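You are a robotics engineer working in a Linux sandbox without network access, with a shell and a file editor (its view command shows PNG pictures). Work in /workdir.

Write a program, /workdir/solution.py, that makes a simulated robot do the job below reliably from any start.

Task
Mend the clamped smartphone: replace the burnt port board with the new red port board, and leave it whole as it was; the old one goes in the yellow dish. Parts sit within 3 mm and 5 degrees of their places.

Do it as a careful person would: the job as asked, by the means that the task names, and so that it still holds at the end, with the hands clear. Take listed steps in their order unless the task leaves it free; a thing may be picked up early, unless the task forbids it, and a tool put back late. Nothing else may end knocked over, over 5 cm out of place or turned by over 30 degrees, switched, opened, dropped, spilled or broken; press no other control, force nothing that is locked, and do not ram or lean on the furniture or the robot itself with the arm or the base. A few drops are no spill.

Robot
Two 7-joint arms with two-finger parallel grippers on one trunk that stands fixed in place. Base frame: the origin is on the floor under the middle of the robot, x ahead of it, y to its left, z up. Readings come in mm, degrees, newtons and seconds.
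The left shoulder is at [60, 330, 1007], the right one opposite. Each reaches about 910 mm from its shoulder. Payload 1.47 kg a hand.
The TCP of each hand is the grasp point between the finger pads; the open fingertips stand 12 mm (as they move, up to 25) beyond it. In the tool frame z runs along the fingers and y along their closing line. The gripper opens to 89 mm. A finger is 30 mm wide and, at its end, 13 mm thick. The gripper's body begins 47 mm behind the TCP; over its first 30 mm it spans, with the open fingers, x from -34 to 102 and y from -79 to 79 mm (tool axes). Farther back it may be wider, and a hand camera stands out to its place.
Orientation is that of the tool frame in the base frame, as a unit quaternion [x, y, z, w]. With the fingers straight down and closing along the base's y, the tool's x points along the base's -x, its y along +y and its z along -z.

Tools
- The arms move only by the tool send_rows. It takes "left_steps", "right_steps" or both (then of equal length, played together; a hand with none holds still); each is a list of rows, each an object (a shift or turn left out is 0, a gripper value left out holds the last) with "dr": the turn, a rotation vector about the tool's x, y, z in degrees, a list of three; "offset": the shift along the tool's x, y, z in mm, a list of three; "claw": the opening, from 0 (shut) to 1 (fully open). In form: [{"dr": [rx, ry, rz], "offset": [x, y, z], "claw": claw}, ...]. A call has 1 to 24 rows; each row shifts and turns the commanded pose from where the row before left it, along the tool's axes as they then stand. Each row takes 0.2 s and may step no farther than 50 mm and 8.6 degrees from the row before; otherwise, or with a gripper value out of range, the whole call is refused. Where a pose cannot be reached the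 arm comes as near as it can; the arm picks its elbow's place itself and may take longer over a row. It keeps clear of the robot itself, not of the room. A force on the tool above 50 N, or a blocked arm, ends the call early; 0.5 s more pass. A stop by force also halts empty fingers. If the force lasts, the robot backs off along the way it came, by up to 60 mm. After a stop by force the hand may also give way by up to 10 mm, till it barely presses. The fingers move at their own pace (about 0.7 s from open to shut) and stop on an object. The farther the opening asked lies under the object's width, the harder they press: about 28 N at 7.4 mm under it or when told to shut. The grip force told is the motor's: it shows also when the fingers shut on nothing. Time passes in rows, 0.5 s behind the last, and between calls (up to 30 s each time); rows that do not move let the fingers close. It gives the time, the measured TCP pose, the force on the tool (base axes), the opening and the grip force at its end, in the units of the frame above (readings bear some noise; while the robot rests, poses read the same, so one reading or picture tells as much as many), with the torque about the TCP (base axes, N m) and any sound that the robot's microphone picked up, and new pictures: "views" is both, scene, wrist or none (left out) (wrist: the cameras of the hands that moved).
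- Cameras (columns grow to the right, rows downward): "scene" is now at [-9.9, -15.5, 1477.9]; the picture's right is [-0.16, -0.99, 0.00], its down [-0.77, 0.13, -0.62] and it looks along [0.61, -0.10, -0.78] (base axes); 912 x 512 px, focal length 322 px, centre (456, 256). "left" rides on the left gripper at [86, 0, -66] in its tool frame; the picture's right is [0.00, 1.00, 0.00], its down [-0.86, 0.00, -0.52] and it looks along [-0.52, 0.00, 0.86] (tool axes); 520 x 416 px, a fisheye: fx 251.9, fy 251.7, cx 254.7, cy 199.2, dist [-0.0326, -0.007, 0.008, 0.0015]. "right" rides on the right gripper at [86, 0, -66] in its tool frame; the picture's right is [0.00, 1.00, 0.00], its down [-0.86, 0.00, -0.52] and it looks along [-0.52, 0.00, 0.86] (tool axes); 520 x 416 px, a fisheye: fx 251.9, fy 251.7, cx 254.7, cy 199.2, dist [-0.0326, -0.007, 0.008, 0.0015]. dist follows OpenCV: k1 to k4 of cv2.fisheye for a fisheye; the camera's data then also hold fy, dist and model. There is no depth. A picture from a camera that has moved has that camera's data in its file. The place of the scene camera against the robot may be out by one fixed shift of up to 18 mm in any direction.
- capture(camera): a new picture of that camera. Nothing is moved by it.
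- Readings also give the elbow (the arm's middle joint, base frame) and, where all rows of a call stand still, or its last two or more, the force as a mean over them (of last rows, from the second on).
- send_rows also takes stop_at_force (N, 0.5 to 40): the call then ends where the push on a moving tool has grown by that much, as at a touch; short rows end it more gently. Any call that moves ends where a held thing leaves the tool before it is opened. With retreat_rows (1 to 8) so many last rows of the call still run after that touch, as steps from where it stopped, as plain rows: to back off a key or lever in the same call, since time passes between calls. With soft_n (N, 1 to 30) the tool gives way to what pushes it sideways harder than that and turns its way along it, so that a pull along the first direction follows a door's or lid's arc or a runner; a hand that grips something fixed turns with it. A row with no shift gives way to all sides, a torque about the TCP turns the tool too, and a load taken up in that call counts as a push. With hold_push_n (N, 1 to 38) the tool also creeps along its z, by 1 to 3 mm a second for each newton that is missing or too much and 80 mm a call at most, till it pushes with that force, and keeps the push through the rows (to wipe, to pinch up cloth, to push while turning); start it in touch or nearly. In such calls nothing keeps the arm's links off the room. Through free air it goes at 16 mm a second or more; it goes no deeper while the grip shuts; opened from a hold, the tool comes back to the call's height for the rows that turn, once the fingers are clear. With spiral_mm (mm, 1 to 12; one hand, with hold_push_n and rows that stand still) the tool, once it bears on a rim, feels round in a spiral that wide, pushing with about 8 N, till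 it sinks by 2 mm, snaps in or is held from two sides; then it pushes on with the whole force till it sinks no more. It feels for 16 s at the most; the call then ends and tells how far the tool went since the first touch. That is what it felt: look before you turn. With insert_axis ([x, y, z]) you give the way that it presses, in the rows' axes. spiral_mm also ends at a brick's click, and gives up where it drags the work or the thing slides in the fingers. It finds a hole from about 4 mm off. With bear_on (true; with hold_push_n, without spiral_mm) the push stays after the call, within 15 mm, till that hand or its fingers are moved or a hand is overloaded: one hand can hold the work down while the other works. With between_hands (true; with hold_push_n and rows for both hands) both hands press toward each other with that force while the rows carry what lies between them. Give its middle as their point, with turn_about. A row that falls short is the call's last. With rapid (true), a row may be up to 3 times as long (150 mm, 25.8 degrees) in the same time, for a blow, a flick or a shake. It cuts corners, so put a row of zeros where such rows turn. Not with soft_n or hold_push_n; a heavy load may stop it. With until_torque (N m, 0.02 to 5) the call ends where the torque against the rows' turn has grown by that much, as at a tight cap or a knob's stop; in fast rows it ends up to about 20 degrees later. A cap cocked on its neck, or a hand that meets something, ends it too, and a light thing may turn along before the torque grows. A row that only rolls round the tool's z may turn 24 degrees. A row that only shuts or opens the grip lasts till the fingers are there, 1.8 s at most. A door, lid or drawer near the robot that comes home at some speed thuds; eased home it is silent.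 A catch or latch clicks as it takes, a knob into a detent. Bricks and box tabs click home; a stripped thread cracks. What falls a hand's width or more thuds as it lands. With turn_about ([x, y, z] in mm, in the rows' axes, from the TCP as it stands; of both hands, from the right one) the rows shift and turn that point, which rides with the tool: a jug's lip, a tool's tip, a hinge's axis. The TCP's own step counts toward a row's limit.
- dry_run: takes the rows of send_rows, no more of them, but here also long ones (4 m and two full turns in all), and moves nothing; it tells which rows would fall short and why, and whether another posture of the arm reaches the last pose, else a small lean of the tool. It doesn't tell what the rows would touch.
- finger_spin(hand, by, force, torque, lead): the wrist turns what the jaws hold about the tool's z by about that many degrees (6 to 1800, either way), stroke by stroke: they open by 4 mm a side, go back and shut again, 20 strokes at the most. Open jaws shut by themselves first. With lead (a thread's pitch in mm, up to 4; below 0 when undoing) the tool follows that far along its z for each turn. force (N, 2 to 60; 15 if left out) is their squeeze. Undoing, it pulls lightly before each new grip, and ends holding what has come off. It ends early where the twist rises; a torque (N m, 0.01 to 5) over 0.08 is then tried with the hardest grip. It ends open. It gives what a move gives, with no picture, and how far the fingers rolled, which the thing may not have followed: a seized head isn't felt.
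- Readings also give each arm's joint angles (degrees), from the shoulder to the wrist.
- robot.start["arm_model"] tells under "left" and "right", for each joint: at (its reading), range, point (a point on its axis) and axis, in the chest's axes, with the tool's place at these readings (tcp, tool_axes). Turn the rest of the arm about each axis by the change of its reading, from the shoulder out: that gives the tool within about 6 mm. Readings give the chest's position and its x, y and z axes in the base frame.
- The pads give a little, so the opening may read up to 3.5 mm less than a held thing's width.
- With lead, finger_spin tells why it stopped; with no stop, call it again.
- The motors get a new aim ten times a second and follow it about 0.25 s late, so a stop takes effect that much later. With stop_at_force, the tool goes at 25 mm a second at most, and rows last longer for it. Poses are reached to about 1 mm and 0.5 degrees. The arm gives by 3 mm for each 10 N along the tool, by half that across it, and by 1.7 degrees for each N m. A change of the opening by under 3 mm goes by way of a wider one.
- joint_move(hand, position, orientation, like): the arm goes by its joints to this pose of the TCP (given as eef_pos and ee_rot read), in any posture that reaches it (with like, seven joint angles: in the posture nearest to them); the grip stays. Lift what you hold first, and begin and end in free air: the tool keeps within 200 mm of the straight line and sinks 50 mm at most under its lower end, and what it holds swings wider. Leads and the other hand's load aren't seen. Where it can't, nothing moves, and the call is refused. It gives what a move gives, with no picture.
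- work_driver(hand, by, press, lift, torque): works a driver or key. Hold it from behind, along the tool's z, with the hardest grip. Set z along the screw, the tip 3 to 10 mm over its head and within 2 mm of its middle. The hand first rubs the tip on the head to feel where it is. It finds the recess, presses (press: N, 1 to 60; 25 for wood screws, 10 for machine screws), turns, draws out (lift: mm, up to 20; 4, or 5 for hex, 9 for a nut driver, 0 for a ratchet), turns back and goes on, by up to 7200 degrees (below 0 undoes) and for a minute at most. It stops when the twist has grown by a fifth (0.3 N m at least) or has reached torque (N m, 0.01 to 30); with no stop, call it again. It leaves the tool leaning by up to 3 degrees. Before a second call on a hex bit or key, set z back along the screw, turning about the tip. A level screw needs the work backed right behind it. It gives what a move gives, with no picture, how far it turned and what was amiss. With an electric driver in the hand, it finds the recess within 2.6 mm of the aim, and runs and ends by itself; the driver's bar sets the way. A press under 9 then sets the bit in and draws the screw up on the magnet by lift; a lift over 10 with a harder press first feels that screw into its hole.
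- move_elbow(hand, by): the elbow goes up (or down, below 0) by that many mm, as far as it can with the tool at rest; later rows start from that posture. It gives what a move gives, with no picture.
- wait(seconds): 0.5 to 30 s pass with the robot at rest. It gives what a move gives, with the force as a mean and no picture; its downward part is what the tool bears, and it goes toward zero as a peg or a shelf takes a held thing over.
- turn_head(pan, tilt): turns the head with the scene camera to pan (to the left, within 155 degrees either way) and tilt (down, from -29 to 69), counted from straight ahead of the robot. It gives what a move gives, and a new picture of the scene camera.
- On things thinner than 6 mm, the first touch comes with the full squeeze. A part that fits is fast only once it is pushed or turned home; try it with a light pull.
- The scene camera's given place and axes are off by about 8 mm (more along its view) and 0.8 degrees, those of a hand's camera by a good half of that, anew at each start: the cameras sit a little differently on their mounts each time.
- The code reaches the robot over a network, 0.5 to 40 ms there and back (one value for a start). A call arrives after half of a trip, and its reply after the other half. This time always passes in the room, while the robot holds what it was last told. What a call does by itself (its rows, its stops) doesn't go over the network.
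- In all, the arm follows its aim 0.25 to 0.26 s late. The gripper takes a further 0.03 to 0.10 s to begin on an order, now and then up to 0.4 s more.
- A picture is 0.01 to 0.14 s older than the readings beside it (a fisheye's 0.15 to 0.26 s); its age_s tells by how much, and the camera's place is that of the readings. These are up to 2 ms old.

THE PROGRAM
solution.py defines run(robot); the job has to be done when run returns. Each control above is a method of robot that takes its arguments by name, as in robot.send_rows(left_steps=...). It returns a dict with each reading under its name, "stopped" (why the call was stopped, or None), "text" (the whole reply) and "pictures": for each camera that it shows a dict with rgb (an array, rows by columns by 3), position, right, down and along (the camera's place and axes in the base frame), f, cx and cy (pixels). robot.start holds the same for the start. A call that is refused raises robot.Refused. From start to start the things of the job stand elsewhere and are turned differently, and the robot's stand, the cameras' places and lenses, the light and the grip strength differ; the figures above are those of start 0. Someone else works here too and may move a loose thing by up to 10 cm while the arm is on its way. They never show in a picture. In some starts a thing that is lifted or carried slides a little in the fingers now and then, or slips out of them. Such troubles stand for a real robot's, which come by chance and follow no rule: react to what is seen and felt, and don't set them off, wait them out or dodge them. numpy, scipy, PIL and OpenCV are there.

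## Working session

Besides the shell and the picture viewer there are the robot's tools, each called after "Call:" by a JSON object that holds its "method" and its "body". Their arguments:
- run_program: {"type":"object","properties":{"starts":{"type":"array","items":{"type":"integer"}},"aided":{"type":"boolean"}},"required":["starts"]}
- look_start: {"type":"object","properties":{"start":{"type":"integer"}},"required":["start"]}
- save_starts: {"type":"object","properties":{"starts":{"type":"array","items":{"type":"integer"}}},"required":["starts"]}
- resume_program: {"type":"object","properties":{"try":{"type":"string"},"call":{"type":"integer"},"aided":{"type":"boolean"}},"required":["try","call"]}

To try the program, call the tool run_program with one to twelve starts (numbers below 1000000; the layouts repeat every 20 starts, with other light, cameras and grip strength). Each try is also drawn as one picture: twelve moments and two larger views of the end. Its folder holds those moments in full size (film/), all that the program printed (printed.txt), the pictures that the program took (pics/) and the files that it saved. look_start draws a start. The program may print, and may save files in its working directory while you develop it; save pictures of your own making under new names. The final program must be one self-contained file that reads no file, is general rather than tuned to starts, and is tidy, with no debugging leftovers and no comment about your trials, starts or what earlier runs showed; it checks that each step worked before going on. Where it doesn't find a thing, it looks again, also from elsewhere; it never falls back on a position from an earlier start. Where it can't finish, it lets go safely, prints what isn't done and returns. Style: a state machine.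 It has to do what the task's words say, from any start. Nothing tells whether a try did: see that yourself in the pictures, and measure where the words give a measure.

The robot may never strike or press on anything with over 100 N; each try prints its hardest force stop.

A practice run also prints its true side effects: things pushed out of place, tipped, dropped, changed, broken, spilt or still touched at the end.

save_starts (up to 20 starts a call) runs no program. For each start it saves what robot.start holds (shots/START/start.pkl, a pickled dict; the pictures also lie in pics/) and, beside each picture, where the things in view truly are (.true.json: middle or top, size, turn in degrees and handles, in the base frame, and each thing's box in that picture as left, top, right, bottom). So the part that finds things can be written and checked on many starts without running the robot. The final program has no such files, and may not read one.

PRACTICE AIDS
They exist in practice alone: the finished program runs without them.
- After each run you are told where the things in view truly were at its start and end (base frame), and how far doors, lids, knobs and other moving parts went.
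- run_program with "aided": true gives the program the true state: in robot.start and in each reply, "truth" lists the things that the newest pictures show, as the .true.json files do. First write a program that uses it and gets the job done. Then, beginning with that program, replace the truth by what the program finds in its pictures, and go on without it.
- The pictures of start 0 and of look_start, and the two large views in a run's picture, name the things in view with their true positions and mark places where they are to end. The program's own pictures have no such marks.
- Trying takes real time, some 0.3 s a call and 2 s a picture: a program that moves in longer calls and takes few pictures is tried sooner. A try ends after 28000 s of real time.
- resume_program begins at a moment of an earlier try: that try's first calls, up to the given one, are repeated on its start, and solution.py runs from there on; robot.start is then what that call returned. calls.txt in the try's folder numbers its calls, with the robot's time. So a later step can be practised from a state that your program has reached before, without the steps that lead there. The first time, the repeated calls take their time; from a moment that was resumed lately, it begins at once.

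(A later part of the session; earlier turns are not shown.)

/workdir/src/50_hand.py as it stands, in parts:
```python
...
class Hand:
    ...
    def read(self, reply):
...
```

Call:
{"method": "run_program", "body": {"starts": [1,5,7,9,17,18], "aided": true}}

```text
start 1: the program crashed; ended at 1030 s after 464 calls; force stops 0; side effects: none; picture: runs/029_start1/film.png
truly, at the start (base frame, mm): red port board middle [711.0, 97.0, 794.0], turned -64.0 degrees; back shell middle [601.0, 149.0, 807.0], turned -45.0 degrees; yellow dish top [757.0, -28.0, 784.0], turned -45.0 degrees
truly, at the end (base frame, mm): red port board middle [711.0, 97.0, 794.0], turned -64.0 degrees; speaker module middle [567.0, 114.0, 806.0], turned -45.0 degrees; pouch battery middle [596.0, 144.0, 807.0], turned -45.0 degrees; aerial frame middle [630.0, 178.0, 807.0], turned -45.0 degrees; back shell middle [573.0, 178.0, 799.0], turned -45.0 degrees; yellow dish top [757.0, -28.0, 784.0], turned -45.0 degrees; board rest middle [711.0, 97.0, 786.0], turned -64.0 degrees; yellow dish middle [757.0, -28.0, 791.0], turned -45.0 degrees; white parts tray middle [799.0, 234.0, 790.0], turned -45.0 degrees; steel tweezers middle [874.0, 187.0, 784.0], turned 50.0 degrees; tweezer leg middle [862.0, 177.0, 784.0], turned to -0.0 degrees (shut 0.0, open 4.0); precision screwdriver middle [937.0, 153.0, 788.0], turned 39.0 degrees; tiny screw middle [926.0, 67.0, 786.0], turned -37.0 degrees; felt cleaning pad middle [693.0, 326.0, 788.0]; charging board middle [951.0, 48.0, 788.0], turned -37.0 degrees; fitted battery middle [983.0, 90.0, 788.0], turned -37.0 degrees
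truly, parts that move: tweezer leg turns from 0 (shut) to 4 (open) degrees: -0 at the start, -0 to -0 on the way, -0 at the end; left brown drawer slides from 0 (shut) to 340 (open) mm: 0 at the start, 0 to 0 on the way, 0 at the end
 1 4 (136.0,-5.8,37.0;-110.6 t4.6) s0.00 v0.00 pic 123
[958]    candidates [] pic 123
[980]    unfold [49.0, 22.6, -37.8, 88.7, 14.3, 73.6, -125.9]
[984]    candidates [] pic 124
[993]    unfold [53.5, 24.2, -43.7, 88.5, 17.1, 74.2, -127.4]
[998]    candidates ['(121.1,45.9,1.0;-68.8 t10.2)', '(303.4,177.2,20.5;-125.5 t6.6)'] pic 125
[1003]    fit inspect OLD_BOARD 1 4 (123.4,49.1,-1.1;-57.8 t10.2) s0.32 v1.00 pic 126
[1003]    candidates ['(120.0,47.1,13.6;-50.7 t5.1)'] pic 126
[1007]    fit inspect OLD_BOARD 2 4 (120.1,47.3,12.8;-50.8 t5.1) s0.51 v1.00 pic 127
[1007]    fit inspect OLD_BOARD 2 6 (119.9,47.2,13.6;-50.7 t9.1) s0.52 v1.00 pic 127
[1012]    unfold [48.1, 22.1, -36.4, 89.0, 13.6, 73.1, -125.3]
[1017]    fit inspect OLD_BOARD 1 4 (310.6,180.1,17.2;-129.2 t6.6) s0.37 v1.00 pic 128
[1017]    candidates ['(264.8,141.3,38.0;-136.2 t9.3)', '(311.8,181.1,5.0;-126.9 t1.4)'] pic 128
[1022]    fit inspect OLD_BOARD 2 4 (264.6,141.1,38.2;-136.1 t9.3) s0.34 v1.00 pic 129
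[1022]    fit inspect OLD_BOARD 2 6 (264.5,141.1,38.2;-136.1 t9.1) s0.32 v1.00 pic 129
[1022] SKIP the burnt port board was not found
[1027]    fit inspect NEW_BOARD 1 4 (114.9,41.3,11.9;-18.7) s1.00 v1.00 pic 130
[1030]    fit inspect NEW_BOARD 2 4 (114.9,41.3,12.1;-18.6) s0.94 v1.00 pic 131
[1030]    fit inspect NEW_BOARD 2 6 (114.9,41.4,12.2;-18.6 t1.8) s0.95 v1.00 pic 131
[1030]    fit inspect NEW_BOARD 2 3 (114.8,41.3,12.0;-18.6) s0.95 v1.00 pic 131
Traceback (most recent call last):
  File "solution.py", line 1248, in run
    Mender(robot).run()
    ~~~~~~~~~~~~~~~~~^^
  File "solution.py", line 988, in run
    state = handlers[state]()
  File "solution.py", line 1336, in _find2
    try: return _find(s)
                ~~~~~^^^
  File "solution.py", line 1264, in g
    r=f(self,*a,**k); after(self,r,*a,**k); return r
  File "solution.py", line 1035, in find
    if self.goal in (State.INSERT, State.PRESS) and part.pose.is_near(part.seat, 1.5, 2.5):
                                                    ~~~~~~~~~~~~~~~~~^^^^^^^^^^^^^^^^^^^^^
  File "solution.py", line 75, in is_near
    return np.hypot(*(self.p - other.p)[:2]) < distance and abs(wrap(self.yaw - other.yaw)) < angle
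                               ^^^^^^^
AttributeError: 'NoneType' object has no attribute 'p'

start 5: the program ran to its end; ended at 1939 s after 1173 calls; force stops 0; side effects: none; picture: runs/029_start5/film.png
truly, at the start (base frame, mm): red port board middle [580.0, -6.0, 794.0], turned -27.0 degrees; back shell middle [495.0, 43.0, 807.0], turned -45.0 degrees; yellow dish top [651.0, -134.0, 784.0], turned -45.0 degrees; felt cleaning pad middle [587.0, 220.0, 788.0]; board rest middle [580.0, -6.0, 786.0], turned -27.0 degrees; yellow dish middle [651.0, -134.0, 791.0], turned -45.0 degrees; white parts tray middle [693.0, 128.0, 790.0], turned -45.0 degrees
truly, at the end (base frame, mm): red port board middle [460.0, 8.0, 805.0], turned -44.0 degrees; speaker module middle [423.0, 37.0, 789.0], turned -85.0 degrees; pouch battery middle [365.0, 171.0, 783.0], turned -43.0 degrees; aerial frame middle [431.0, 242.0, 788.0], turned -54.0 degrees; back shell middle [347.0, 231.0, 784.0], turned -68.0 degrees; burnt port board middle [653.0, -134.0, 786.0], turned -36.0 degrees; yellow dish top [650.0, -134.0, 784.0], turned -45.0 degrees; board rest middle [580.0, -6.0, 786.0], turned -27.0 degrees; felt cleaning pad middle [587.0, 220.0, 788.0]; white parts tray middle [693.0, 128.0, 790.0], turned -45.0 degrees; yellow dish middle [650.0, -134.0, 791.0], turned -45.0 degrees; steel tweezers middle [768.0, 81.0, 784.0], turned 50.0 degrees; tweezer leg middle [756.0, 71.0, 784.0], turned to -0.0 degrees (shut 0.0, open 4.0); precision screwdriver middle [831.0, 47.0, 788.0], turned 39.0 degrees; charging board middle [845.0, -59.0, 788.0], turned -37.0 degrees; red scrap tray middle [799.0, 262.0, 800.0], turned -45.0 degrees
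truly, parts that move: tweezer leg turns from 0 (shut) to 4 (open) degrees: -0 at the start, -0 to -0 on the way, -0 at the end; left brown drawer slides from 0 (shut) to 340 (open) mm: 0 at the start, 0 to 0 on the way, 0 at the end
8
[1890] GRIP battery -> FIND (-180.0,-14.3,0.0;2.2)  open 4 
[1893]    fit inspect BATTERY 1 4 (-179.9,-14.2,0.6;2.1) s0.98 v1.00 pic 279
[1895]    fit inspect BATTERY 2 4 (-180.1,-14.4,-0.2;2.1) s0.83 v1.00 pic 280
[1895]    fit inspect BATTERY 2 6 (-180.1,-14.3,-0.2;2.1 t0.9) s0.82 v1.00 pic 280
[1895]    fit inspect BATTERY 2 3 (-180.1,-14.4,0.0;2.1) s0.80 v1.00 pic 280
[1895] FIND battery -> GRIP (-180.1,-14.4,0.0;2.1)  open 4 q [ 44. -12.]
[1899]    fit grip BATTERY 1 3 (-179.9,-14.9,0.0;2.0) s0.98 v1.00 pic 281
[1901] GRIP battery -> FIND (-179.9,-14.9,0.0;2.0)  open 4 
[1904]    fit inspect BATTERY 1 4 (-179.8,-14.3,0.4;2.2) s0.94 v1.00 pic 282
[1906]    fit inspect BATTERY 2 4 (-179.9,-14.4,0.2;2.1) s0.89 v1.00 pic 283
[1906]    fit inspect BATTERY 2 6 (-179.9,-14.4,0.3;2.1 t1.0) s0.92 v1.00 pic 283
[1906]    fit inspect BATTERY 2 3 (-179.9,-14.4,0.0;2.1) s0.85 v1.00 pic 283
[1906] FIND battery -> DRAG (-179.9,-14.4,0.0;2.1)  open 4 q [ 43. -13.]
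[1906]    way [-4.14 15.45  0.  ]
[1912]    feel drag 2.0 True tips [-179.16  -14.1     4.9 ] part  w 0.1
[1914]       TRUE pouch battery [-182.   -1.    3.] 2 0
[1914]       TRUE aerial frame [-186.   95.    8.] -8 10
[1914]       TRUE back shell [-237.   27.    4.] -23 0
[1914]    dragged tips [-182.38    1.17    4.8 ] f [-1.  -3.4  3.4]
[1914] DRAG battery -> FIND (-184.0,1.1,0.0;2.1)  open 4 
[1917]    fit inspect BATTERY 1 4 (-182.4,-0.8,0.3;2.0) s0.96 v1.00 pic 284
[1920]    fit inspect BATTERY 2 4 (-182.5,-0.9,-0.1;2.0) s0.87 v1.00 pic 285
[1920]    fit inspect BATTERY 2 6 (-182.5,-0.9,-0.1;2.0 t1.1) s0.93 v1.00 pic 285
[1920]    fit inspect BATTERY 2 3 (-182.5,-0.9,0.0;2.0) s0.85 v1.00 pic 285
[1920] FIND battery -> GRIP (-182.5,-0.9,0.0;2.0)  open 4 q [ 41. -12.]
[1923]    fit grip BATTERY 1 3 (-182.6,-1.2,0.0;2.0) s0.92 v1.00 pic 286
[1924] GRIP battery -> FIND (-182.6,-1.2,0.0;2.0)  open 4 
[1928]    fit inspect BATTERY 1 4 (-182.5,-1.0,0.4;2.0) s0.97 v1.00 pic 287
[1930]    fit inspect BATTERY 2 4 (-182.6,-1.1,0.0;2.0) s0.92 v1.00 pic 288
[1930]    fit inspect BATTERY 2 6 (-182.6,-1.0,0.2;2.0 t1.0) s0.93 v1.00 pic 288
[1930]    fit inspect BATTERY 2 3 (-182.6,-1.1,0.0;2.0) s0.92 v1.00 pic 288
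[1930] FIND battery -> GRIP (-182.6,-1.1,0.0;2.0)  open 4 q [ 40. -13.]
[1934]    fit grip BATTERY 1 3 (-182.3,-1.2,0.0;1.9) s0.80 v1.00 pic 289
[1936] GRIP battery -> FIND (-182.3,-1.2,0.0;1.9)  open 4 
[1936] SKIP too many tries with the battery
The phone is mended and the burnt board lies in the dish.

start 7: the program ran to its end; ended at 1112 s after 820 calls; force stops 0; side effects: none; picture: runs/029_start7/film.png
truly, at the start (base frame, mm): red port board middle [552.0, 43.0, 794.0], turned -28.0 degrees; back shell middle [495.0, 113.0, 807.0], turned -45.0 degrees; yellow dish top [651.0, -63.0, 784.0], turned -45.0 degrees; board rest middle [552.0, 43.0, 786.0], turned -28.0 degrees; yellow dish middle [651.0, -63.0, 791.0], turned -45.0 degrees; felt cleaning pad middle [587.0, 290.0, 788.0]; white parts tray middle [693.0, 198.0, 790.0], turned -45.0 degrees
truly, at the end (base frame, mm): speaker module middle [400.0, 267.0, 782.0], turned -49.0 degrees; aerial frame middle [430.0, 331.0, 783.0], turned -57.0 degrees; back shell middle [495.0, 113.0, 807.0], turned -45.0 degrees; burnt port board middle [651.0, -63.0, 786.0], turned -32.0 degrees; yellow dish top [651.0, -63.0, 784.0], turned -45.0 degrees; board rest middle [552.0, 43.0, 786.0], turned -28.0 degrees; felt cleaning pad middle [587.0, 290.0, 788.0]; white parts tray middle [693.0, 198.0, 790.0], turned -45.0 degrees; yellow dish middle [651.0, -63.0, 791.0], turned -45.0 degrees; precision screwdriver middle [831.0, 118.0, 788.0], turned 39.0 degrees; charging board middle [845.0, 12.0, 788.0], turned -37.0 degrees; red scrap tray middle [799.0, 333.0, 800.0], turned -45.0 degrees; fitted battery middle [877.0, 55.0, 788.0], turned -37.0 degrees; open phone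 middle [884.0, 64.0, 787.0], turned -37.0 degrees
truly, parts that move: tweezer leg turns from 0 (shut) to 4 (open) degrees: -0 at the start, -0 to -0 on the way, -0 at the end; left brown drawer slides from 0 (shut) to 340 (open) mm: 0 at the start, 0 to 0 on the way, 0 at the end
t the fingers.
[1043]    fit inspect SHELL 1 4 (-195.9,14.1,7.1;-10.5) s0.07 v0.84 pic 180
[1043]    candidates ['(-154.9,2.3,-1.5;-4.9 t3.8)'] pic 180
[1048]    fit inspect SHELL 2 4 (-156.5,1.2,1.3;-6.2 t3.8) s0.74 v0.91 pic 181
[1048]    fit inspect SHELL 2 6 (-156.4,1.1,2.1;-5.8 t5.5) s0.88 v0.91 pic 181
[1048] FIND back shell -> GRIP (-156.4,1.1,2.1;-5.8 t5.5)  open 3 q [ 39. -13.]
[1051]    fit grip SHELL 1 3 (-156.6,1.4,2.1;-5.9 t5.5) s0.87 v1.00 pic 182
[1054]    feel lower_beside 2.5 False tips [-156.64    1.56    5.65] part  w 66.5
[1061]    close 50.0 w 59.9 gf 26.4 tip 1.54 fz 0.5
[1063]       TRUE back shell [-155.    2.   18.] -6 4
[1063] GRIP back shell -> INSERT (-156.6,1.4,2.1;-5.9 t5.5)  open 3 
[1065]    INJECT drop at (-110.1,0.9,37.9;-4.3 t3.7)
The back shell left the fingers.
[1071]    fit inspect SHELL 1 4 (-127.4,-2.7,7.0;-2.5) s0.21 v0.84 pic 183
[1071]    candidates ['(-106.6,0.7,-0.7;-3.5)'] pic 183
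[1075]    fit inspect SHELL 2 4 (-106.7,0.6,-0.5;-3.6) s0.91 v0.93 pic 184
[1075]    fit inspect SHELL 2 6 (-106.7,0.6,-0.3;-3.5 t0.4) s0.93 v0.93 pic 184
[1075]    fit inspect SHELL 2 3 (-106.7,0.3,0.0;-3.6) s0.95 v0.93 pic 184
[1075] FIND back shell -> GRIP (-106.7,0.3,0.0;-3.6)  open 3 q [39. -4.]
[1079]    fit grip SHELL 1 3 (-107.1,0.3,0.0;-3.6) s0.96 v1.00 pic 185
[1082]    feel lower_beside 2.5 False tips [-107.11    0.63    3.6 ] part  w 67.1
[1089]    close 50.0 w 59.8 gf 26.0 tip 1.87 fz 0.4
[1091] GRIP back shell -> INSERT (-107.1,0.3,0.0;-3.6)  open 3 
[1094]    fit measure_hold SHELL 1 3 (-2.3,-0.3,40.1;-0.1 t0.2) s0.87 v0.95 pic 186
[1094]    fit measure_hold SHELL 1 4 (-2.3,-0.4,40.2;-0.1 t0.2) s0.86 v0.95 pic 186
[1094]    hold change [ 0.18 -0.11 -0.    0.   -0.   -0.05] True
[1098]     heard: snap
[1098]    feel insert 2.0 True tips [-0.19  0.17 24.47] part (-0.0,-0.2,22.6;-0.1 t0.1) w 59.8
[1100] INSERT back shell -> FIND (-0.0,-0.2,22.6;-0.1 t0.1) snap open 2 
[1102]    fit inspect SHELL 1 4 (-0.2,0.6,21.8;-0.3) s0.87 v0.84 pic 187
[1104]    fit inspect SHELL 2 4 (-0.3,0.6,22.0;-0.3) s0.80 v0.92 pic 188
[1104]    fit inspect SHELL 2 6 (-0.3,0.6,22.2;-0.4 t0.6) s0.80 v0.92 pic 188
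[1104]    fit inspect SHELL 2 3 (-0.2,0.1,22.6;-0.4) s0.78 v0.92 pic 188
[1104] FIND back shell -> PRESS (-0.2,0.1,22.6;-0.4) snap open 2 q [42. 13.]
[1109]    feel press 3.0 True tips [-0.99  0.05 30.9 ] part  w 0.0
[1110] PRESS back shell -> NEXT (-0.2,0.1,22.6;-0.4) snap open 2 
The phone is mended and the burnt board lies in the dish.

start 9: the program crashed; ended at 980 s after 640 calls; force stops 0; side effects: none; picture: runs/029_start9/film.png
truly, at the start (base frame, mm): red port board middle [647.0, 14.0, 794.0], turned -23.0 degrees; back shell middle [530.0, 78.0, 807.0], turned -45.0 degrees; yellow dish top [686.0, -99.0, 784.0], turned -45.0 degrees; felt cleaning pad middle [622.0, 255.0, 788.0]; board rest middle [647.0, 14.0, 786.0], turned -23.0 degrees; yellow dish middle [686.0, -99.0, 791.0], turned -45.0 degrees
truly, at the end (base frame, mm): red port board middle [647.0, 14.0, 794.0], turned -23.0 degrees; speaker module middle [496.0, 44.0, 806.0], turned -45.0 degrees; pouch battery middle [526.0, 73.0, 807.0], turned -45.0 degrees; aerial frame middle [559.0, 107.0, 807.0], turned -45.0 degrees; back shell middle [504.0, 117.0, 799.0], turned -50.0 degrees; yellow dish top [686.0, -99.0, 784.0], turned -45.0 degrees; board rest middle [647.0, 14.0, 786.0], turned -23.0 degrees; yellow dish middle [686.0, -99.0, 791.0], turned -45.0 degrees; steel tweezers middle [804.0, 116.0, 784.0], turned 50.0 degrees; white parts tray middle [728.0, 163.0, 790.0], turned -45.0 degrees; tweezer leg middle [791.0, 106.0, 784.0], turned to -0.0 degrees (shut 0.0, open 4.0); precision screwdriver middle [867.0, 82.0, 788.0], turned 39.0 degrees; felt cleaning pad middle [622.0, 255.0, 788.0]; rubber work mat middle [958.0, -3.0, 781.0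], turned -45.0 degrees; red scrap tray middle [834.0, 297.0, 800.0], turned -45.0 degrees; new charging board middle [997.0, 220.0, 786.0], turned -49.0 degrees
truly, parts that move: tweezer leg turns from 0 (shut) to 4 (open) degrees: -0 at the start, -0 to -0 on the way, -0 at the end; left brown drawer slides from 0 (shut) to 340 (open) mm: 0 at the start, 0 to 0 on the way, 0 at the end
00 pic 194
[928]    candidates [] pic 194
[936]    fit inspect OLD_BOARD 1 4 (128.5,45.0,13.0;-6.8 t5.0) s0.52 v1.00 pic 195
[936]    candidates ['(129.0,46.4,12.0;-13.2 t1.9)'] pic 195
[940]    fit inspect OLD_BOARD 2 4 (128.9,46.2,13.2;-12.4 t1.9) s0.50 v1.00 pic 196
[940]    fit inspect OLD_BOARD 2 6 (128.7,45.9,13.7;-11.7 t3.9) s0.52 v1.00 pic 196
[942]    candidates ['(102.2,36.5,-13.9;21.3 t1.2)'] pic 197
[949]    fit inspect OLD_BOARD 1 4 (102.2,36.5,-13.9;21.3 t1.2) s0.00 v0.00 pic 198
[949]    candidates [] pic 198
[954]    candidates [] pic 199
[961]    candidates ['(130.2,49.3,16.3;-22.3 t6.1)', '(117.5,39.8,-5.4;-68.4 t10.5)'] pic 200
[966]    fit inspect OLD_BOARD 1 4 (129.1,47.9,12.2;-18.0 t6.1) s0.53 v1.00 pic 201
[966]    candidates ['(128.3,46.6,15.5;-12.3 t8.9)'] pic 201
[970]    fit inspect OLD_BOARD 2 4 (128.4,46.7,14.3;-13.5 t8.9) s0.48 v1.00 pic 202
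[970]    fit inspect OLD_BOARD 2 6 (128.4,46.5,13.9;-13.5 t8.2) s0.48 v1.00 pic 202
[973]    fit inspect OLD_BOARD 1 4 (116.1,35.2,15.4;-67.3 t10.5) s0.37 v1.00 pic 203
[973]    candidates [] pic 203
[973] SKIP the burnt port board was not found
[978]    fit inspect NEW_BOARD 1 4 (127.9,37.3,12.0;22.1) s1.00 v1.00 pic 204
[980]    fit inspect NEW_BOARD 2 4 (127.9,37.2,11.4;22.1) s0.94 v1.00 pic 205
[980]    fit inspect NEW_BOARD 2 6 (127.9,37.2,11.6;22.2 t1.1) s0.98 v1.00 pic 205
[980]    fit inspect NEW_BOARD 2 3 (127.9,37.2,12.0;22.1) s0.83 v1.00 pic 205
Traceback (most recent call last):
  File "solution.py", line 1248, in run
    Mender(robot).run()
    ~~~~~~~~~~~~~~~~~^^
  File "solution.py", line 988, in run
    state = handlers[state]()
  File "solution.py", line 1336, in _find2
    try: return _find(s)
                ~~~~~^^^
  File "solution.py", line 1264, in g
    r=f(self,*a,**k); after(self,r,*a,**k); return r
  File "solution.py", line 1035, in find
    if self.goal in (State.INSERT, State.PRESS) and part.pose.is_near(part.seat, 1.5, 2.5):
                                                    ~~~~~~~~~~~~~~~~~^^^^^^^^^^^^^^^^^^^^^
  File "solution.py", line 75, in is_near
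    return np.hypot(*(self.p - other.p)[:2]) < distance and abs(wrap(self.yaw - other.yaw)) < angle
                               ^^^^^^^
AttributeError: 'NoneType' object has no attribute 'p'

start 17: the program ran to its end; ended at 3658 s after 1897 calls; force stops 0; side effects: wipe pad was pushed out of place; picture: runs/029_start17/film.png
truly, at the start (base frame, mm): red port board middle [511.0, -30.0, 794.0], turned -40.0 degrees; back shell middle [460.0, 78.0, 807.0], turned -45.0 degrees; yellow dish top [615.0, -99.0, 784.0], turned -45.0 degrees; felt cleaning pad middle [552.0, 255.0, 788.0]; board rest middle [511.0, -30.0, 786.0], turned -40.0 degrees; white parts tray middle [658.0, 163.0, 790.0], turned -45.0 degrees; yellow dish middle [615.0, -99.0, 791.0], turned -45.0 degrees; steel tweezers middle [733.0, 116.0, 784.0], turned 50.0 degrees; tweezer leg middle [720.0, 106.0, 784.0], turned to -0.0 degrees (shut 0.0, open 4.0)
truly, at the end (base frame, mm): red port board middle [527.0, 21.0, 783.0], turned -43.0 degrees; speaker module middle [425.0, 44.0, 806.0], turned -45.0 degrees; pouch battery middle [338.0, 194.0, 783.0], turned -51.0 degrees; aerial frame middle [578.0, 185.0, 783.0], turned -117.0 degrees; back shell middle [470.0, 184.0, 791.0], turned 137.0 degrees; burnt port board middle [615.0, -100.0, 786.0], turned -37.0 degrees; yellow dish top [615.0, -99.0, 784.0], turned -45.0 degrees; board rest middle [530.0, -28.0, 786.0], turned -51.0 degrees; felt cleaning pad middle [607.0, 243.0, 788.0]; white parts tray middle [673.0, 151.0, 790.0], turned -34.0 degrees; yellow dish middle [615.0, -99.0, 791.0], turned -45.0 degrees; charging board middle [810.0, -23.0, 788.0], turned -37.0 degrees; red scrap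 tray middle [764.0, 297.0, 800.0], turned -45.0 degrees; fitted battery middle [842.0, 19.0, 788.0], turned -37.0 degrees; open phone middle [849.0, 28.0, 787.0], turned -37.0 degrees
truly, parts that move: tweezer leg turns from 0 (shut) to 4 (open) degrees: -0 at the start, -0 to -0 on the way, -0 at the end
 -112.]
[3535]    way [-40.   0.   0.]
[3544]    unfold [61.9, -0.4, -29.6, 113.5, -0.2, 66.9, -102.6]
[3549]    feel drag 2.0 True tips [-65.63  81.59  15.39] part  w 0.2
[3554]    dragged tips [-105.68   81.02    7.49] f [ 1.1 -0.6  0.4]
[3555] DRAG back shell -> FIND (-104.9,82.2,0.0;-177.1)  open 4 
[3562]    fit inspect SHELL 1 4 (-108.3,85.9,11.4;-177.1) s0.11 v0.84 pic 296
[3562]    candidates ['(-65.9,82.2,5.7;-177.4 t11.1)'] pic 296
[3567]    fit inspect SHELL 2 4 (-66.0,82.3,6.0;-177.5 t11.1) s0.89 v0.93 pic 297
[3567]    fit inspect SHELL 2 6 (-66.0,82.3,6.0;-177.4 t11.6) s0.88 v0.93 pic 297
[3567] FIND back shell -> DRAG (-66.0,82.3,6.0;-177.4 t11.6)  open 4 q [37.  4.]
[3567]    way [-36.   0.   0.]
[3576]    feel drag 2.0 True tips [-66.93  81.7   15.6 ] part  w 0.0
[3580]    dragged tips [-103.53   82.09    7.9 ] f [ 0.6 -0.6  1.2]
[3581] DRAG back shell -> FIND (-102.0,82.3,0.0;-177.4)  open 4 
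[3590]    fit inspect SHELL 1 4 (-102.0,82.3,0.0;-177.4) s0.00 v0.00 pic 298
[3590]    candidates ['(-66.1,82.3,5.6;-177.6 t11.5)'] pic 298
[3601]    unfold [26.4, -0.5, 6.1, 113.7, -0.2, 66.6, -102.3]
[3608]    fit inspect SHELL 2 4 (-66.3,82.2,5.6;-177.5 t11.5) s0.86 v0.93 pic 299
[3608]    fit inspect SHELL 2 6 (-66.3,82.2,5.6;-177.5 t11.8) s0.86 v0.93 pic 299
[3608] FIND back shell -> DRAG (-66.3,82.2,5.6;-177.5 t11.8)  open 4 q [ 137. -100.]
[3608]    way [-36.   0.   0.]
[3616]    unfold [61.5, -0.3, -29.1, 113.4, -0.3, 66.9, -102.4]
[3622]    feel drag 2.0 True tips [-68.53  82.58  15.2 ] part  w 0.0
[3626]       TRUE back shell [-68.  82.  14.] -177 19
[3626]    dragged tips [-104.94   82.57    8.1 ] f [-0.6 -0.6  0.9]
[3627]       TRUE back shell [-67.  83.  11.] -177 11
[3627] DRAG back shell -> FIND (-102.3,82.2,0.0;-177.5)  open 4 
[3636]    fit inspect SHELL 1 4 (-102.3,82.2,0.0;-177.5) s0.00 v0.00 pic 300
[3636]    candidates ['(-66.5,82.3,5.6;-177.6 t11.8)'] pic 300
[3641]    fit inspect SHELL 2 4 (-66.6,82.4,5.8;-177.6 t11.8) s0.89 v0.93 pic 301
[3641]    fit inspect SHELL 2 6 (-66.6,82.3,6.0;-177.6 t11.7) s0.88 v0.93 pic 301
[3641] FIND back shell -> DRAG (-66.6,82.3,6.0;-177.6 t11.7)  open 4 q [38.  5.]
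[3641]    way [-36.   0.   0.]
[3650]    feel drag 2.0 True tips [-68.63  83.09  15.3 ] part  w 0.0
[3654]    dragged tips [-104.01   82.91    7.9 ] f [0.  0.5 0.5]
[3655] DRAG back shell -> FIND (-102.6,82.3,0.0;-177.6)  open 4 
[3655] SKIP too many tries with the back shell
The phone is mended and the burnt board lies in the dish.

start 18: the program ran to its end; ended at 1536 s after 970 calls; force stops 0; side effects: none; picture: runs/029_start18/film.png
truly, at the start (base frame, mm): red port board middle [640.0, 3.0, 794.0], turned -41.0 degrees; back shell middle [566.0, 113.0, 807.0], turned -45.0 degrees; yellow dish top [721.0, -63.0, 784.0], turned -45.0 degrees; felt cleaning pad middle [657.0, 290.0, 788.0]; board rest middle [640.0, 3.0, 786.0], turned -41.0 degrees
truly, at the end (base frame, mm): red port board middle [531.0, 79.0, 805.0], turned -45.0 degrees; speaker module middle [464.0, 292.0, 782.0], turned -37.0 degrees; pouch battery middle [522.0, 156.0, 789.0], turned -45.0 degrees; aerial frame middle [584.0, 214.0, 787.0], turned 13.0 degrees; back shell middle [438.0, 219.0, 784.0], turned -32.0 degrees; burnt port board middle [722.0, -63.0, 786.0], turned -29.0 degrees; yellow dish top [721.0, -63.0, 784.0], turned -45.0 degrees; board rest middle [640.0, 3.0, 786.0], turned -41.0 degrees; felt cleaning pad middle [657.0, 290.0, 788.0]; white parts tray middle [764.0, 198.0, 790.0], turned -45.0 degrees; yellow dish middle [721.0, -63.0, 791.0], turned -45.0 degrees; steel tweezers middle [839.0, 151.0, 784.0], turned 50.0 degrees; tweezer leg middle [826.0, 142.0, 784.0], turned to -0.0 degrees (shut 0.0, open 4.0); precision screwdriver middle [902.0, 118.0, 788.0], turned 39.0 degrees; charging board middle [916.0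, 12.0, 788.0], turned -37.0 degrees; red scrap tray middle [870.0, 333.0, 800.0], turned -45.0 degrees
truly, parts that move: tweezer leg turns from 0 (shut) to 4 (open) degrees: -0 at the start, -0 to -0 on the way, -0 at the end; left brown drawer slides from 0 (shut) to 340 (open) mm: 0 at the start, 0 to 0 on the way, 0 at the end
6.0 gf 25.7 tip 1.98 fz 0.3
[1394]       TRUE speaker module [-198.   56.    6.] 7 22
[1394] GRIP battery -> INSERT (-203.5,14.9,0.0;7.9)  open 4 
[1395]       TRUE speaker module [-198.   54.    2.] 7 0
[1395]    INJECT drop at (-112.9,4.0,37.2;4.1 t0.5)
The battery left the fingers.
[1402]    fit inspect BATTERY 1 4 (-157.4,6.3,5.3;3.2) s0.25 v0.84 pic 214
[1402]    candidates ['(-111.1,5.1,8.6;2.9)'] pic 214
[1406]    fit inspect BATTERY 2 4 (-111.1,5.1,8.5;2.9) s0.99 v0.89 pic 215
[1406]    fit inspect BATTERY 2 6 (-111.1,5.1,8.5;3.0 t0.5) s0.99 v0.89 pic 215
[1406]    fit inspect BATTERY 2 3 (-111.1,5.1,8.5;2.9) s0.99 v0.89 pic 215
[1406] FIND battery -> GRIP (-111.1,5.1,8.5;2.9)  open 4 q [36.  8.]
[1409]    fit grip BATTERY 1 3 (-111.2,5.3,8.5;3.0) s0.93 v1.00 pic 216
[1412]    feel lower_beside 2.5 False tips [-111.67    5.54   10.98] part  w 52.8
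[1422]    close 36.0 w 45.8 gf 25.3 tip 2.05 fz 0.4
[1423] GRIP battery -> INSERT (-111.2,5.3,8.5;3.0)  open 4 
[1424]    INJECT drop at (-56.0,-0.3,37.3;1.8 t0.2)
[1426]       TRUE pouch battery [-56.   0.  10.] 1 19
The battery left the fingers.
[1430]    fit inspect BATTERY 1 4 (-80.4,-0.5,13.1;8.4) s0.17 v0.79 pic 217
[1430]    candidates ['(-53.8,-0.3,7.1;1.1 t20.1)'] pic 217
[1435]    fit inspect BATTERY 2 4 (-54.0,-0.4,7.5;1.0 t20.1) s0.96 v0.92 pic 218
[1435]    fit inspect BATTERY 2 6 (-54.0,-0.3,7.5;1.0 t19.4) s0.96 v0.92 pic 218
[1435] FIND battery -> DRAG (-54.0,-0.3,7.5;1.0 t19.4)  open 4 q [40. 16.]
[1435]    way [-127.5   -34.16    0.  ]
[1440]    feel drag 2.0 True tips [-54.71  -0.2   15.6 ] part  w 0.0
[1446]       TRUE pouch battery [-62.  -1.   9.] 0 16
[1446]       TRUE back shell [-131.   -7.    4.] 13 0
[1451]       TRUE back shell [-151.  -12.    4.] 13 0
[1455]       TRUE back shell [-165.  -15.    4.] 13 0
[1455]    dragged tips [-181.98  -33.96    8.4 ] f [ 1.2 -0.6  2.8]
[1456] DRAG battery -> FIND (-181.5,-34.5,0.0;1.0)  open 4 
[1459]    fit inspect BATTERY 1 4 (-178.1,-32.9,19.4;-1.3) s0.00 v0.00 pic 219
[1459]    candidates [] pic 219
[1464]    candidates [] pic 220
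[1469]    candidates [] pic 221
[1490]    unfold [53.4, 17.9, -35.3, 93.9, 10.8, 71.7, -119.0]
[1493]    candidates [] pic 222
[1499]    candidates [] pic 223
[1505]    candidates [] pic 224
[1511]    candidates [] pic 225
[1517]    candidates [] pic 226
[1523]    candidates [] pic 227
[1529]    candidates [] pic 228
[1529] SKIP the battery was not found
The phone is mended and the burnt board lies in the dish.
```

```bash
cd /workdir; cat > dev/drops.sh <<'E'
#!/bin/bash
# compact story of a run
grep -v 'fit \|feel \|close \|candidates\|unfold\|hold change\|heard\|left the fingers' /workdir/runs/$1/printed.txt | sed 's/ open [-0-9]*//; s/ q \[.*//; s/  */ /g; s/ port board//; s/ frame//; s/ module//; s/pouch //; s/back //' | cut -c1-90 | sed -n "${2:-1},${3:-400}p"
E
chmod +x dev/drops.sh; dev/drops.sh 029_start1 1 22; echo; dev/drops.sh 029_start9 1 22; echo; dev/drops.sh 029_start7 1 130 | tr '\n' '|' | cut -c1-6000
```

```text
calibrate [ 1.63 -0.76 -10.22 0.04 0.57 0.62] [600.36 148.76 780.3 ] -45.06 0.95
[54] SURVEY shell -> FIND (0.0,0.0,22.6;0.0) 
[60] FIND shell -> GRIP (-0.0,-0.1,22.6;-0.0) 
[69] GRIP shell -> PARK (0.1,-0.4,22.6;-0.0) pop 
[70] INJECT drop at (-21.8,3.3,37.3;-0.0 t0.1)
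[72] TRUE shell [-41. 2. 19.] -2 31
[138] FIND shell -> DRAG (-39.6,1.2,15.0;-2.0 t30.2) pop
[138] way [-64. 0. 0.]
[151] dragged tips [-108. 0.2 -0.61] f [ 0.7 -0.4 2.9]
[152] DRAG shell -> FIND (-103.6,1.2,0.0;-2.0) pop 
[159] FIND shell -> DRAG (-39.4,1.8,14.5;-1.6 t30.2) pop
[159] way [-64. 0. 0.]
[171] dragged tips [-107.89 2.34 -0.6 ] f [ 0.1 -1.8 4.3]
[172] DRAG shell -> FIND (-103.4,1.8,0.0;-1.6) pop 
[179] FIND shell -> DRAG (-39.7,1.8,15.0;-1.4 t30.4) pop
[179] way [-64. 0. 0.]
[192] dragged tips [-109.3 3.24 -0.51] f [1.5 0.1 2.2]
[192] DRAG shell -> FIND (-103.7,1.8,0.0;-1.4) pop 
[200] FIND shell -> DRAG (-39.6,1.8,14.9;-1.3 t30.6) pop
[200] way [-64. 0. 0.]
[213] dragged tips [-107.43 1.8 -0.6 ] f [ 0.6 -1.6 2.9]
[213] DRAG shell -> FIND (-103.6,1.8,0.0;-1.3) pop 

calibrate [-3.03 0.8 -0.86 -0.6 0.08 -0. ] [530.95 77.99 780.3 ] -44.81 0.9
[49] SURVEY shell -> FIND (0.0,0.0,22.6;0.0) 
[56] FIND shell -> GRIP (-0.1,-0.3,22.6;-0.1) 
[65] GRIP shell -> PARK (-0.3,0.2,22.6;-0.2) pop 
[66] INJECT drop at (-25.8,3.6,37.1;-0.2 t0.3)
[67] TRUE shell [-49. 7. 19.] -3 30
[91] FIND shell -> DRAG (-46.0,6.9,15.6;-3.2 t31.0) pop
[91] way [-56. 0. 0.]
[103] dragged tips [-104.42 7.25 -0.6 ] f [ 2.1 -1.6 4.2]
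[104] DRAG shell -> FIND (-102.0,6.9,0.0;-3.2) pop 
[111] FIND shell -> DRAG (-46.0,7.2,15.1;-3.4 t30.3) pop
[111] way [-56. 0. 0.]
[122] dragged tips [-104.23 7.38 -0.7 ] f [ 1.8 -1.5 3. ]
[123] DRAG shell -> FIND (-102.0,7.2,0.0;-3.4) pop 
[130] FIND shell -> DRAG (-45.8,7.3,14.6;-3.7 t29.9) pop
[130] way [-56. 0. 0.]
[142] dragged tips [-104.41 7.72 -0.71] f [ 1.5 -1.5 3.2]
[143] DRAG shell -> FIND (-101.8,7.3,0.0;-3.7) pop 
[150] FIND shell -> DRAG (-45.8,7.5,14.9;-3.6 t30.3) pop
[150] way [-56. 0. 0.]
[161] dragged tips [-104.49 7.46 -0.7 ] f [ 2.2 -1.5 4.8]
[162] DRAG shell -> FIND (-101.8,7.5,0.0;-3.6) pop 

calibrate [-5.07 4.23 0.7 -0.26 0.1 0.38] [494.59 112.89 780.3 ] -44.91 0.84|[49] SURVEY shell -> FIND (0.0,0.0,22.6;-0.0) |[56] FIND shell -> GRIP (-0.2,0.1,22.6;-0.2) |[66] GRIP shell -> PARK (-0.2,0.0,22.6;-0.2) pop |[68] INJECT drop at (-90.6,12.8,37.7;-0.1)|[78] FIND shell -> DRAG (-94.2,12.2,0.0;-1.1) pop|[78] way [-8. 13.86 0. ]|[86] TRUE shell [-97. 20. 4.] -1 0|[86] dragged tips [-103.38 27.12 8.09] f [-0.2 0.4 4.4]|[86] DRAG shell -> FIND (-102.2,26.0,0.0;-1.1) pop |[93] FIND shell -> NEXT (-96.5,19.4,0.0;-1.1) pop|[98] FIND aerial -> GRIP (0.0,41.2,23.4;-0.0) |[107] GRIP aerial -> PARK (0.2,41.3,23.4;0.2) pop |[108] INJECT drop at (-67.6,81.6,36.2;0.2 t0.2)|[118] FIND aerial -> DRAG (-69.5,81.4,8.5;0.4) pop|[118] way [-108. -0. 0.]|[128] TRUE aerial [-112. 82. 9.] 0 6|[128] TRUE shell [-138. 21. 4.] 0 0|[134] TRUE aerial [-159. 83. 9.] 1 6|[134] TRUE shell [-184. 21. 4.] 0 0|[136] TRUE aerial [-173. 82. 9.] 1 6|[136] TRUE shell [-198. 20. 4.] 0 0|[136] dragged tips [-176.24 81.58 12.3 ] f [ 1.2 -0.7 2.8]|[136] TRUE aerial [-174. 81. 9.] 0 13|[136] DRAG aerial -> FIND (-177.5,81.4,0.0;0.4) pop |[143] FIND aerial -> DRAG (-173.5,82.0,1.8;1.0 t8.3) pop|[143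] way [-15.45 4.14 0. ]|[148] TRUE aerial [-174. 81. 9.] 1 6|[150] TRUE aerial [-188. 86. 9.] 1 6|[150] TRUE shell [-213. 24. 4.] 1 0|[150] dragged tips [-186.97 85.99 11.99] f [ 1. -0.7 2.3]|[151] TRUE aerial [-189. 86. 9.] 1 13|[151] DRAG aerial -> FIND (-188.9,86.1,0.0;1.0) pop |[156] FIND aerial -> DRAG (-189.2,84.8,5.2;0.6 t12.2) pop|[156] way [-16. -0. 0.]|[161] TRUE aerial [-188. 86. 9.] 1 6|[163] TRUE aerial [-203. 86. 9.] 1 6|[163] TRUE shell [-227. 23. 4.] 1 0|[163] dragged tips [-203.89 86.31 12.3 ] f [ 1.6 -0.4 2.6]|[164] TRUE aerial [-204. 85. 9.] 1 13|[164] DRAG aerial -> FIND (-205.2,84.8,0.0;0.6) pop |[169] FIND aerial -> DRAG (-204.1,84.1,5.4;0.7 t12.7) pop|[169] way [16. 0. 0.]|[174] TRUE aerial [-204. 85. 9.] 1 6|[176] TRUE aerial [-188. 85. 9.] 1 6|[176] TRUE shell [-213. 23. 4.] 1 0|[176] dragged tips [-186.56 85.41 11.89] f [-1.3 -0.5 3.8]|[177] TRUE aerial [-188. 85. 9.] 1 13|[177] DRAG aerial -> FIND (-188.1,84.1,0.0;0.7) pop |[182] FIND aerial -> DRAG (-188.0,85.6,1.8;1.1 t10.1) pop|[182] way [-16. -0. 0.]|[186] TRUE aerial [-187. 85. 9.] 1 6|[188] TRUE aerial [-203. 85. 9.] 1 6|[188] TRUE shell [-227. 23. 4.] 1 0|[188] dragged tips [-202.31 84.85 12.1 ] f [ 1.2 -1.4 2.5]|[189] TRUE aerial [-203. 85. 9.] 1 13|[189] DRAG aerial -> FIND (-204.0,85.6,0.0;1.1) pop |[194] FIND aerial -> DRAG (-203.2,85.2,2.2;1.5 t7.1) pop|[194] way [16. 0. 0.]|[199] TRUE aerial [-203. 84. 9.] 2 6|[201] TRUE aerial [-187. 83. 9.] 2 6|[201] TRUE shell [-210. 22. 4.] 1 0|[201] dragged tips [-186.06 84.25 12. ] f [0. 1.4 3.1]|[202] TRUE aerial [-187. 83. 9.] 1 13|[202] DRAG aerial -> FIND (-187.2,85.2,0.0;1.5) pop |[208] FIND aerial -> DRAG (-187.2,82.6,5.5;1.1 t12.7) pop|[208] way [-15.45 4.14 0. ]|[213] TRUE aerial [-187. 83. 9.] 2 6|[216] TRUE aerial [-202. 88. 9.] 2 6|[216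] TRUE shell [-226. 26. 4.] 1 0|[216] dragged tips [-201.47 89. 12.3 ] f [ 0.9 -1.2 2. ]|[217] TRUE aerial [-203. 88. 9.] 1 13|[217] DRAG aerial -> FIND (-202.7,86.8,0.0;1.1) pop |[221] FIND aerial -> DRAG (-202.6,88.4,2.1;1.9 t8.8) pop|[221] way [16. 0. 0.]|[226] TRUE aerial [-203. 88. 9.] 2 6|[228] TRUE aerial [-186. 88. 9.] 2 6|[228] TRUE shell [-210. 25. 4.] 1 0|[228] dragged tips [-186.6 87.31 12.1 ] f [-0.4 0.5 3.4]|[229] TRUE aerial [-186. 88. 9.] 2 13|[229] DRAG aerial -> FIND (-186.6,88.4,0.0;1.9) pop |[234] FIND aerial -> DRAG (-186.4,86.6,5.5;1.5 t12.8) pop|[234] way [-16. -0. 0.]|[239] TRUE aerial [-186. 88. 9.] 2 6|[241] TRUE aerial [-200. 88. 9.] 2 6|[241] TRUE shell [-225. 26. 4.] 1 0|[241] dragged tips [-201.13 87.09 12.3 ] f [1.4 0.8 3. ]|[242] TRUE aerial [-201. 88. 9.] 2 13|[242] DRAG aerial -> FIND (-202.4,86.6,0.0;1.5) pop |[247] FIND aerial -> DRAG (-201.4,88.8,1.6;2.1 t9.6) pop|[247] way [16. 0. 0.]|[251] TRUE aerial [-201. 88. 9.] 2 6|[253] TRUE aerial [-186. 88. 9.] 2 6|[253] TRUE shell [-210. 27. 4.] 1 0|[253] dragged tips [-186.13 88. 11.9 ] f [-1.4 0.1 3.1]|[254] TRUE aerial [-186. 88. 9.] 2 12|[254] DRAG aerial -> FIND (-185.4,88.8,0.0;2.1) pop |[259] FIND aerial -> DRAG (-186.6,87.2,5.7;1.7 t12.7) pop|[259] way [-16. -0. 0.]|[264] TRUE aerial [-186. 88. 9.] 2 6|[266] TRUE aerial [-201. 89. 9.] 2 6|[266] TRUE shell [-224. 27. 4.] 1 0|[266] dragged tips [-201.02 89.1 12.3 ] f [ 0.8 -1.4 2.3]|[267] TRUE aerial [-201. 89. 9.] 2 12|[267] DRAG aerial -> FIND (-202.6,87.2,0.0;1.7) pop |[272] FIND aerial -> DRAG (-201.4,89.4,2.0;2.2 t9.0) pop|[272] way [16. 0. 0.]|[277] TRUE aerial [-201. 89. 9.] 2 6|[279] TRUE aerial [-186. 88. 9.] 2 6|[279] TRUE shell [-210. 27. 4.] 2 0|[279] dragged tips [-185.29 88.8 11.9 ] f [-1.4 0.3 4.7]|[280] TRUE aerial [-187.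 89. 9.] 2 12|[280] DRAG aerial -> FIND (-185.4,89.4,0.0;2.2) pop |[285] FIND aerial -> DRAG (-186.9,87.7,5.3;2.1 t12.6) pop|[285] way [-16. -0. 0.]|[290] TRUE aerial [-187. 89. 9.] 3 6|[292] TRUE aerial [-203. 91. 9.] 3 6|[292] TRUE shell [-226. 28. 4.] 2 0|[292] dragged tips [-201.73 88.95 12.19] f [0.7 0. 3.1]|[293] TRUE aerial [-203. 90. 9.] 2 12|[293] DRAG aerial -> FIND (-202.9,87.7,0.0;2.1) pop |[299] FIND aerial -> DRAG (-203.4,88.9,5.3;2.5 t12.4) pop|[299] way [16. 0. 0.]|[304] TRUE aerial [-203. 90. 9.] 3 6|[306] TRUE aerial [-188. 90. 9.] 3 6|[306] TRUE shell [-211. 28. 4.] 2 0|[306] dragged tips [-187.26 90.36 12. ] f [-0.9 1. 3.7]|[307] TRUE aerial [-188. 90. 9.] 3 12|[307] DRAG aerial -> FIND (-187.4,88.9,0.0;2.5) pop |[312] FIND aerial -> DRAG (-188.0,88.7,5.7;2.5 t12.6) pop|
```

```bash
cd /workdir; cat > dev/m8.py <<'E'
import re,sys
for run in sys.argv[1:]:
    L=open(f'/workdir/runs/{run}/printed.txt').read().splitlines()
    for i,l in enumerate(L):
        if 'INJECT' in l or 'held thing left' in l:
            j=next((k for k in range(i,len(L)) if re.search(r'\] (FIND|SKIP)',L[k])),len(L)-1)
            name=next(re.match(r'The (.*) left',x)[1] for x in L[i:] if x.startswith('The ') and ' left' in x)
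            tr=[x.split('TRUE')[1] for x in L[i:j] if 'TRUE' in x and name.split()[0] in x]
            t0=int(l[1:l.index(']')]); t1=int(L[j][1:L[j].index(']')])
            print(run[4:],name[:7],(l.split('at ')[1].split(';')[0] if 'INJECT' in l else 'REAL'),'|',re.sub(r'[a-z ]+\[','[',tr[-1]) if tr else '-','|',re.sub(r'.*-> | open.*| pop| snap','',L[j])[-50:],t1-t0)
E
python3 dev/m8.py 029_start5 029_start7 029_start17 029_start18 | sed 's/  */ /g'
```

```text
start5 back sh (-60.2,8.2,36.4 | [-74. 8. 10.] 12 9 | DRAG (-73.6,8.1,6.4;12.0 t8.6) 10
start5 aerial (-66.4,79.7,36.7 | [-69. 89. 9.] 15 19 | DRAG (-69.0,88.4,5.7;14.9 t19.1) 20
start5 battery (-69.5,-12.0,36.8 | - | DRAG (-73.3,-10.8,0.0;1.3) 9
start5 speaker (-24.2,-40.8,36.1 | [-37. -41. 16.] 3 32 | DRAG (-36.5,-40.4,13.9;2.9 t31.5) 10
start5 burnt p (21.8,-47.8,36.6 | - | GRIP (21.0,-48.0,24.8;2.9) 15
start5 red por (33.0,-22.5,37.1 | [ 55. -21. 9.] -1 20 | DRAG (53.6,-20.5,8.2;-1.6 t20.7) 9
start5 red por (14.2,-47.5,38.2 | - | GRIP (13.7,-49.5,24.7;11.1) 9
start7 back sh (-90.6,12.8,37.7 | - | DRAG (-94.2,12.2,0.0;-1.1) 10
start7 aerial (-67.6,81.6,36.2 | - | DRAG (-69.5,81.4,8.5;0.4) 10
start7 battery (-77.2,-8.4,37.0 | - | DRAG (-81.0,-7.7,0.0;2.5) 10
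start7 speaker (-98.7,-33.0,38.0 | - | DRAG (-99.4,-31.0,0.0;-0.5) 16
start7 burnt p (45.4,-60.3,37.0 | - | DRAG (77.6,-56.3,0.0;6.4) 23
start7 red por (12.2,-44.0,36.8 | - | GRIP (12.0,-44.8,23.4;6.2) 8
start7 battery (-205.9,-66.3,37.0 | - | GRIP (-204.0,-64.6,0.0;2.6) 10
start7 battery (-120.2,-42.5,35.8 | - | DRAG (-118.7,-40.9,0.0;0.5) 10
start7 back sh (-157.7,-0.9,35.7 | [-156. 1. 7.] -6 5 | GRIP (-156.4,1.1,2.1;-5.8 t5.5) 11
start7 back sh (-110.1,0.9,37.9 | - | GRIP (-106.7,0.3,0.0;-3.6) 10
start17 back sh (-81.4,12.1,37.2 | - | DRAG (-79.6,11.3,0.0;0.2) 10
start17 aerial (-80.5,98.3,36.1 | [-80. 100. 8.] -5 12 | DRAG (-80.8,99.2,4.2;-4.5 t11.7) 10
start17 battery (-17.1,-11.4,37.4 | [-17. -9. 30.] 0 4 | GRIP (-17.2,-10.1,26.4;-0.0 t2.9) 49
start17 battery REAL | [-169. -23. 9.] -1 15 | DRAG (-170.7,-24.4,5.9;-0.8 t14.7) 17
start17 speaker REAL | [ 5. -48. 27.] 0 5 | GRIP (4.4,-48.3,23.4;-0.8) 9
start17 speaker (-22.3,-54.6,38.6 | [-45. -58. 9.] -39 15 | DRAG (-45.2,-59.2,6.6;-39.2 t14.1) 10
start17 burnt p REAL | [ 50. -19. 13.] 0 31 | DRAG (48.6,-19.2,11.4;-0.1 t30.8) 21
start17 burnt p (86.9,8.3,36.9 | - | DRAG (48.6,-19.2,11.4;-0.1 t30.8) 21
start17 red por (84.9,-41.6,36.8 | [ 74. -38. 8.] 7 16 | DRAG (75.2,-38.6,7.2;6.3 t15.8) 10
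start17 speaker (-36.2,-66.6,36.9 | [-39. -71. 10.] -46 5 | GRIP (-39.6,-71.9,8.1;-45.6 t5.0) 25
start17 speaker (-62.1,-71.6,37.4 | [-61. -68. 5.] -66 21 | DRAG (-60.4,-68.7,3.1;-66.3 t19.0) 25
start17 battery (-163.7,-11.4,37.7 | - | DRAG (-156.2,-10.6,0.0;0.9) 22
start17 back sh (-46.1,83.9,36.8 | [-47. 88. 18.] -161 13 | DRAG (-46.2,86.6,13.8;-160.9 t12.8) 15
start18 back sh (-36.4,3.9,35.5 | [-55. -2. 19.] 3 30 | DRAG (-52.2,-1.4,14.7;3.8 t29.4) 20
start18 aerial (-25.4,53.9,36.1 | [-50. 75. 10.] 41 14 | DRAG (-48.8,75.2,6.7;41.2 t13.4) 11
start18 battery (-15.6,-9.2,36.6 | - | GRIP (-15.8,-8.1,24.3;1.7) 8
start18 speaker (-62.4,-71.3,37.2 | [-66. -68. 17.] -11 4 | DRAG (-65.5,-69.0,14.2;-10.7 t3.7) 10
start18 burnt p REAL | [ 63. -21. 8.] 3 15 | DRAG (62.7,-19.7,5.7;2.8 t15.2) 14
start18 burnt p (76.2,3.3,36.2 | - | DRAG (62.7,-19.7,5.7;2.8 t15.2) 14
start18 red por (24.3,-44.1,37.2 | - | GRIP (21.7,-44.3,25.3;-0.1) 9
start18 speaker (-188.0,20.8,36.9 | [-185. 22. 7.] -1 10 | DRAG (-184.2,21.9,3.9;-0.7 t9.5) 9
start18 battery (-112.9,4.0,37.2 | - | GRIP (-111.1,5.1,8.5;2.9) 11
start18 battery (-56.0,-0.3,37.3 | [-56. 0. 10.] 1 19 | DRAG (-54.0,-0.3,7.5;1.0 t19.4) 11
```

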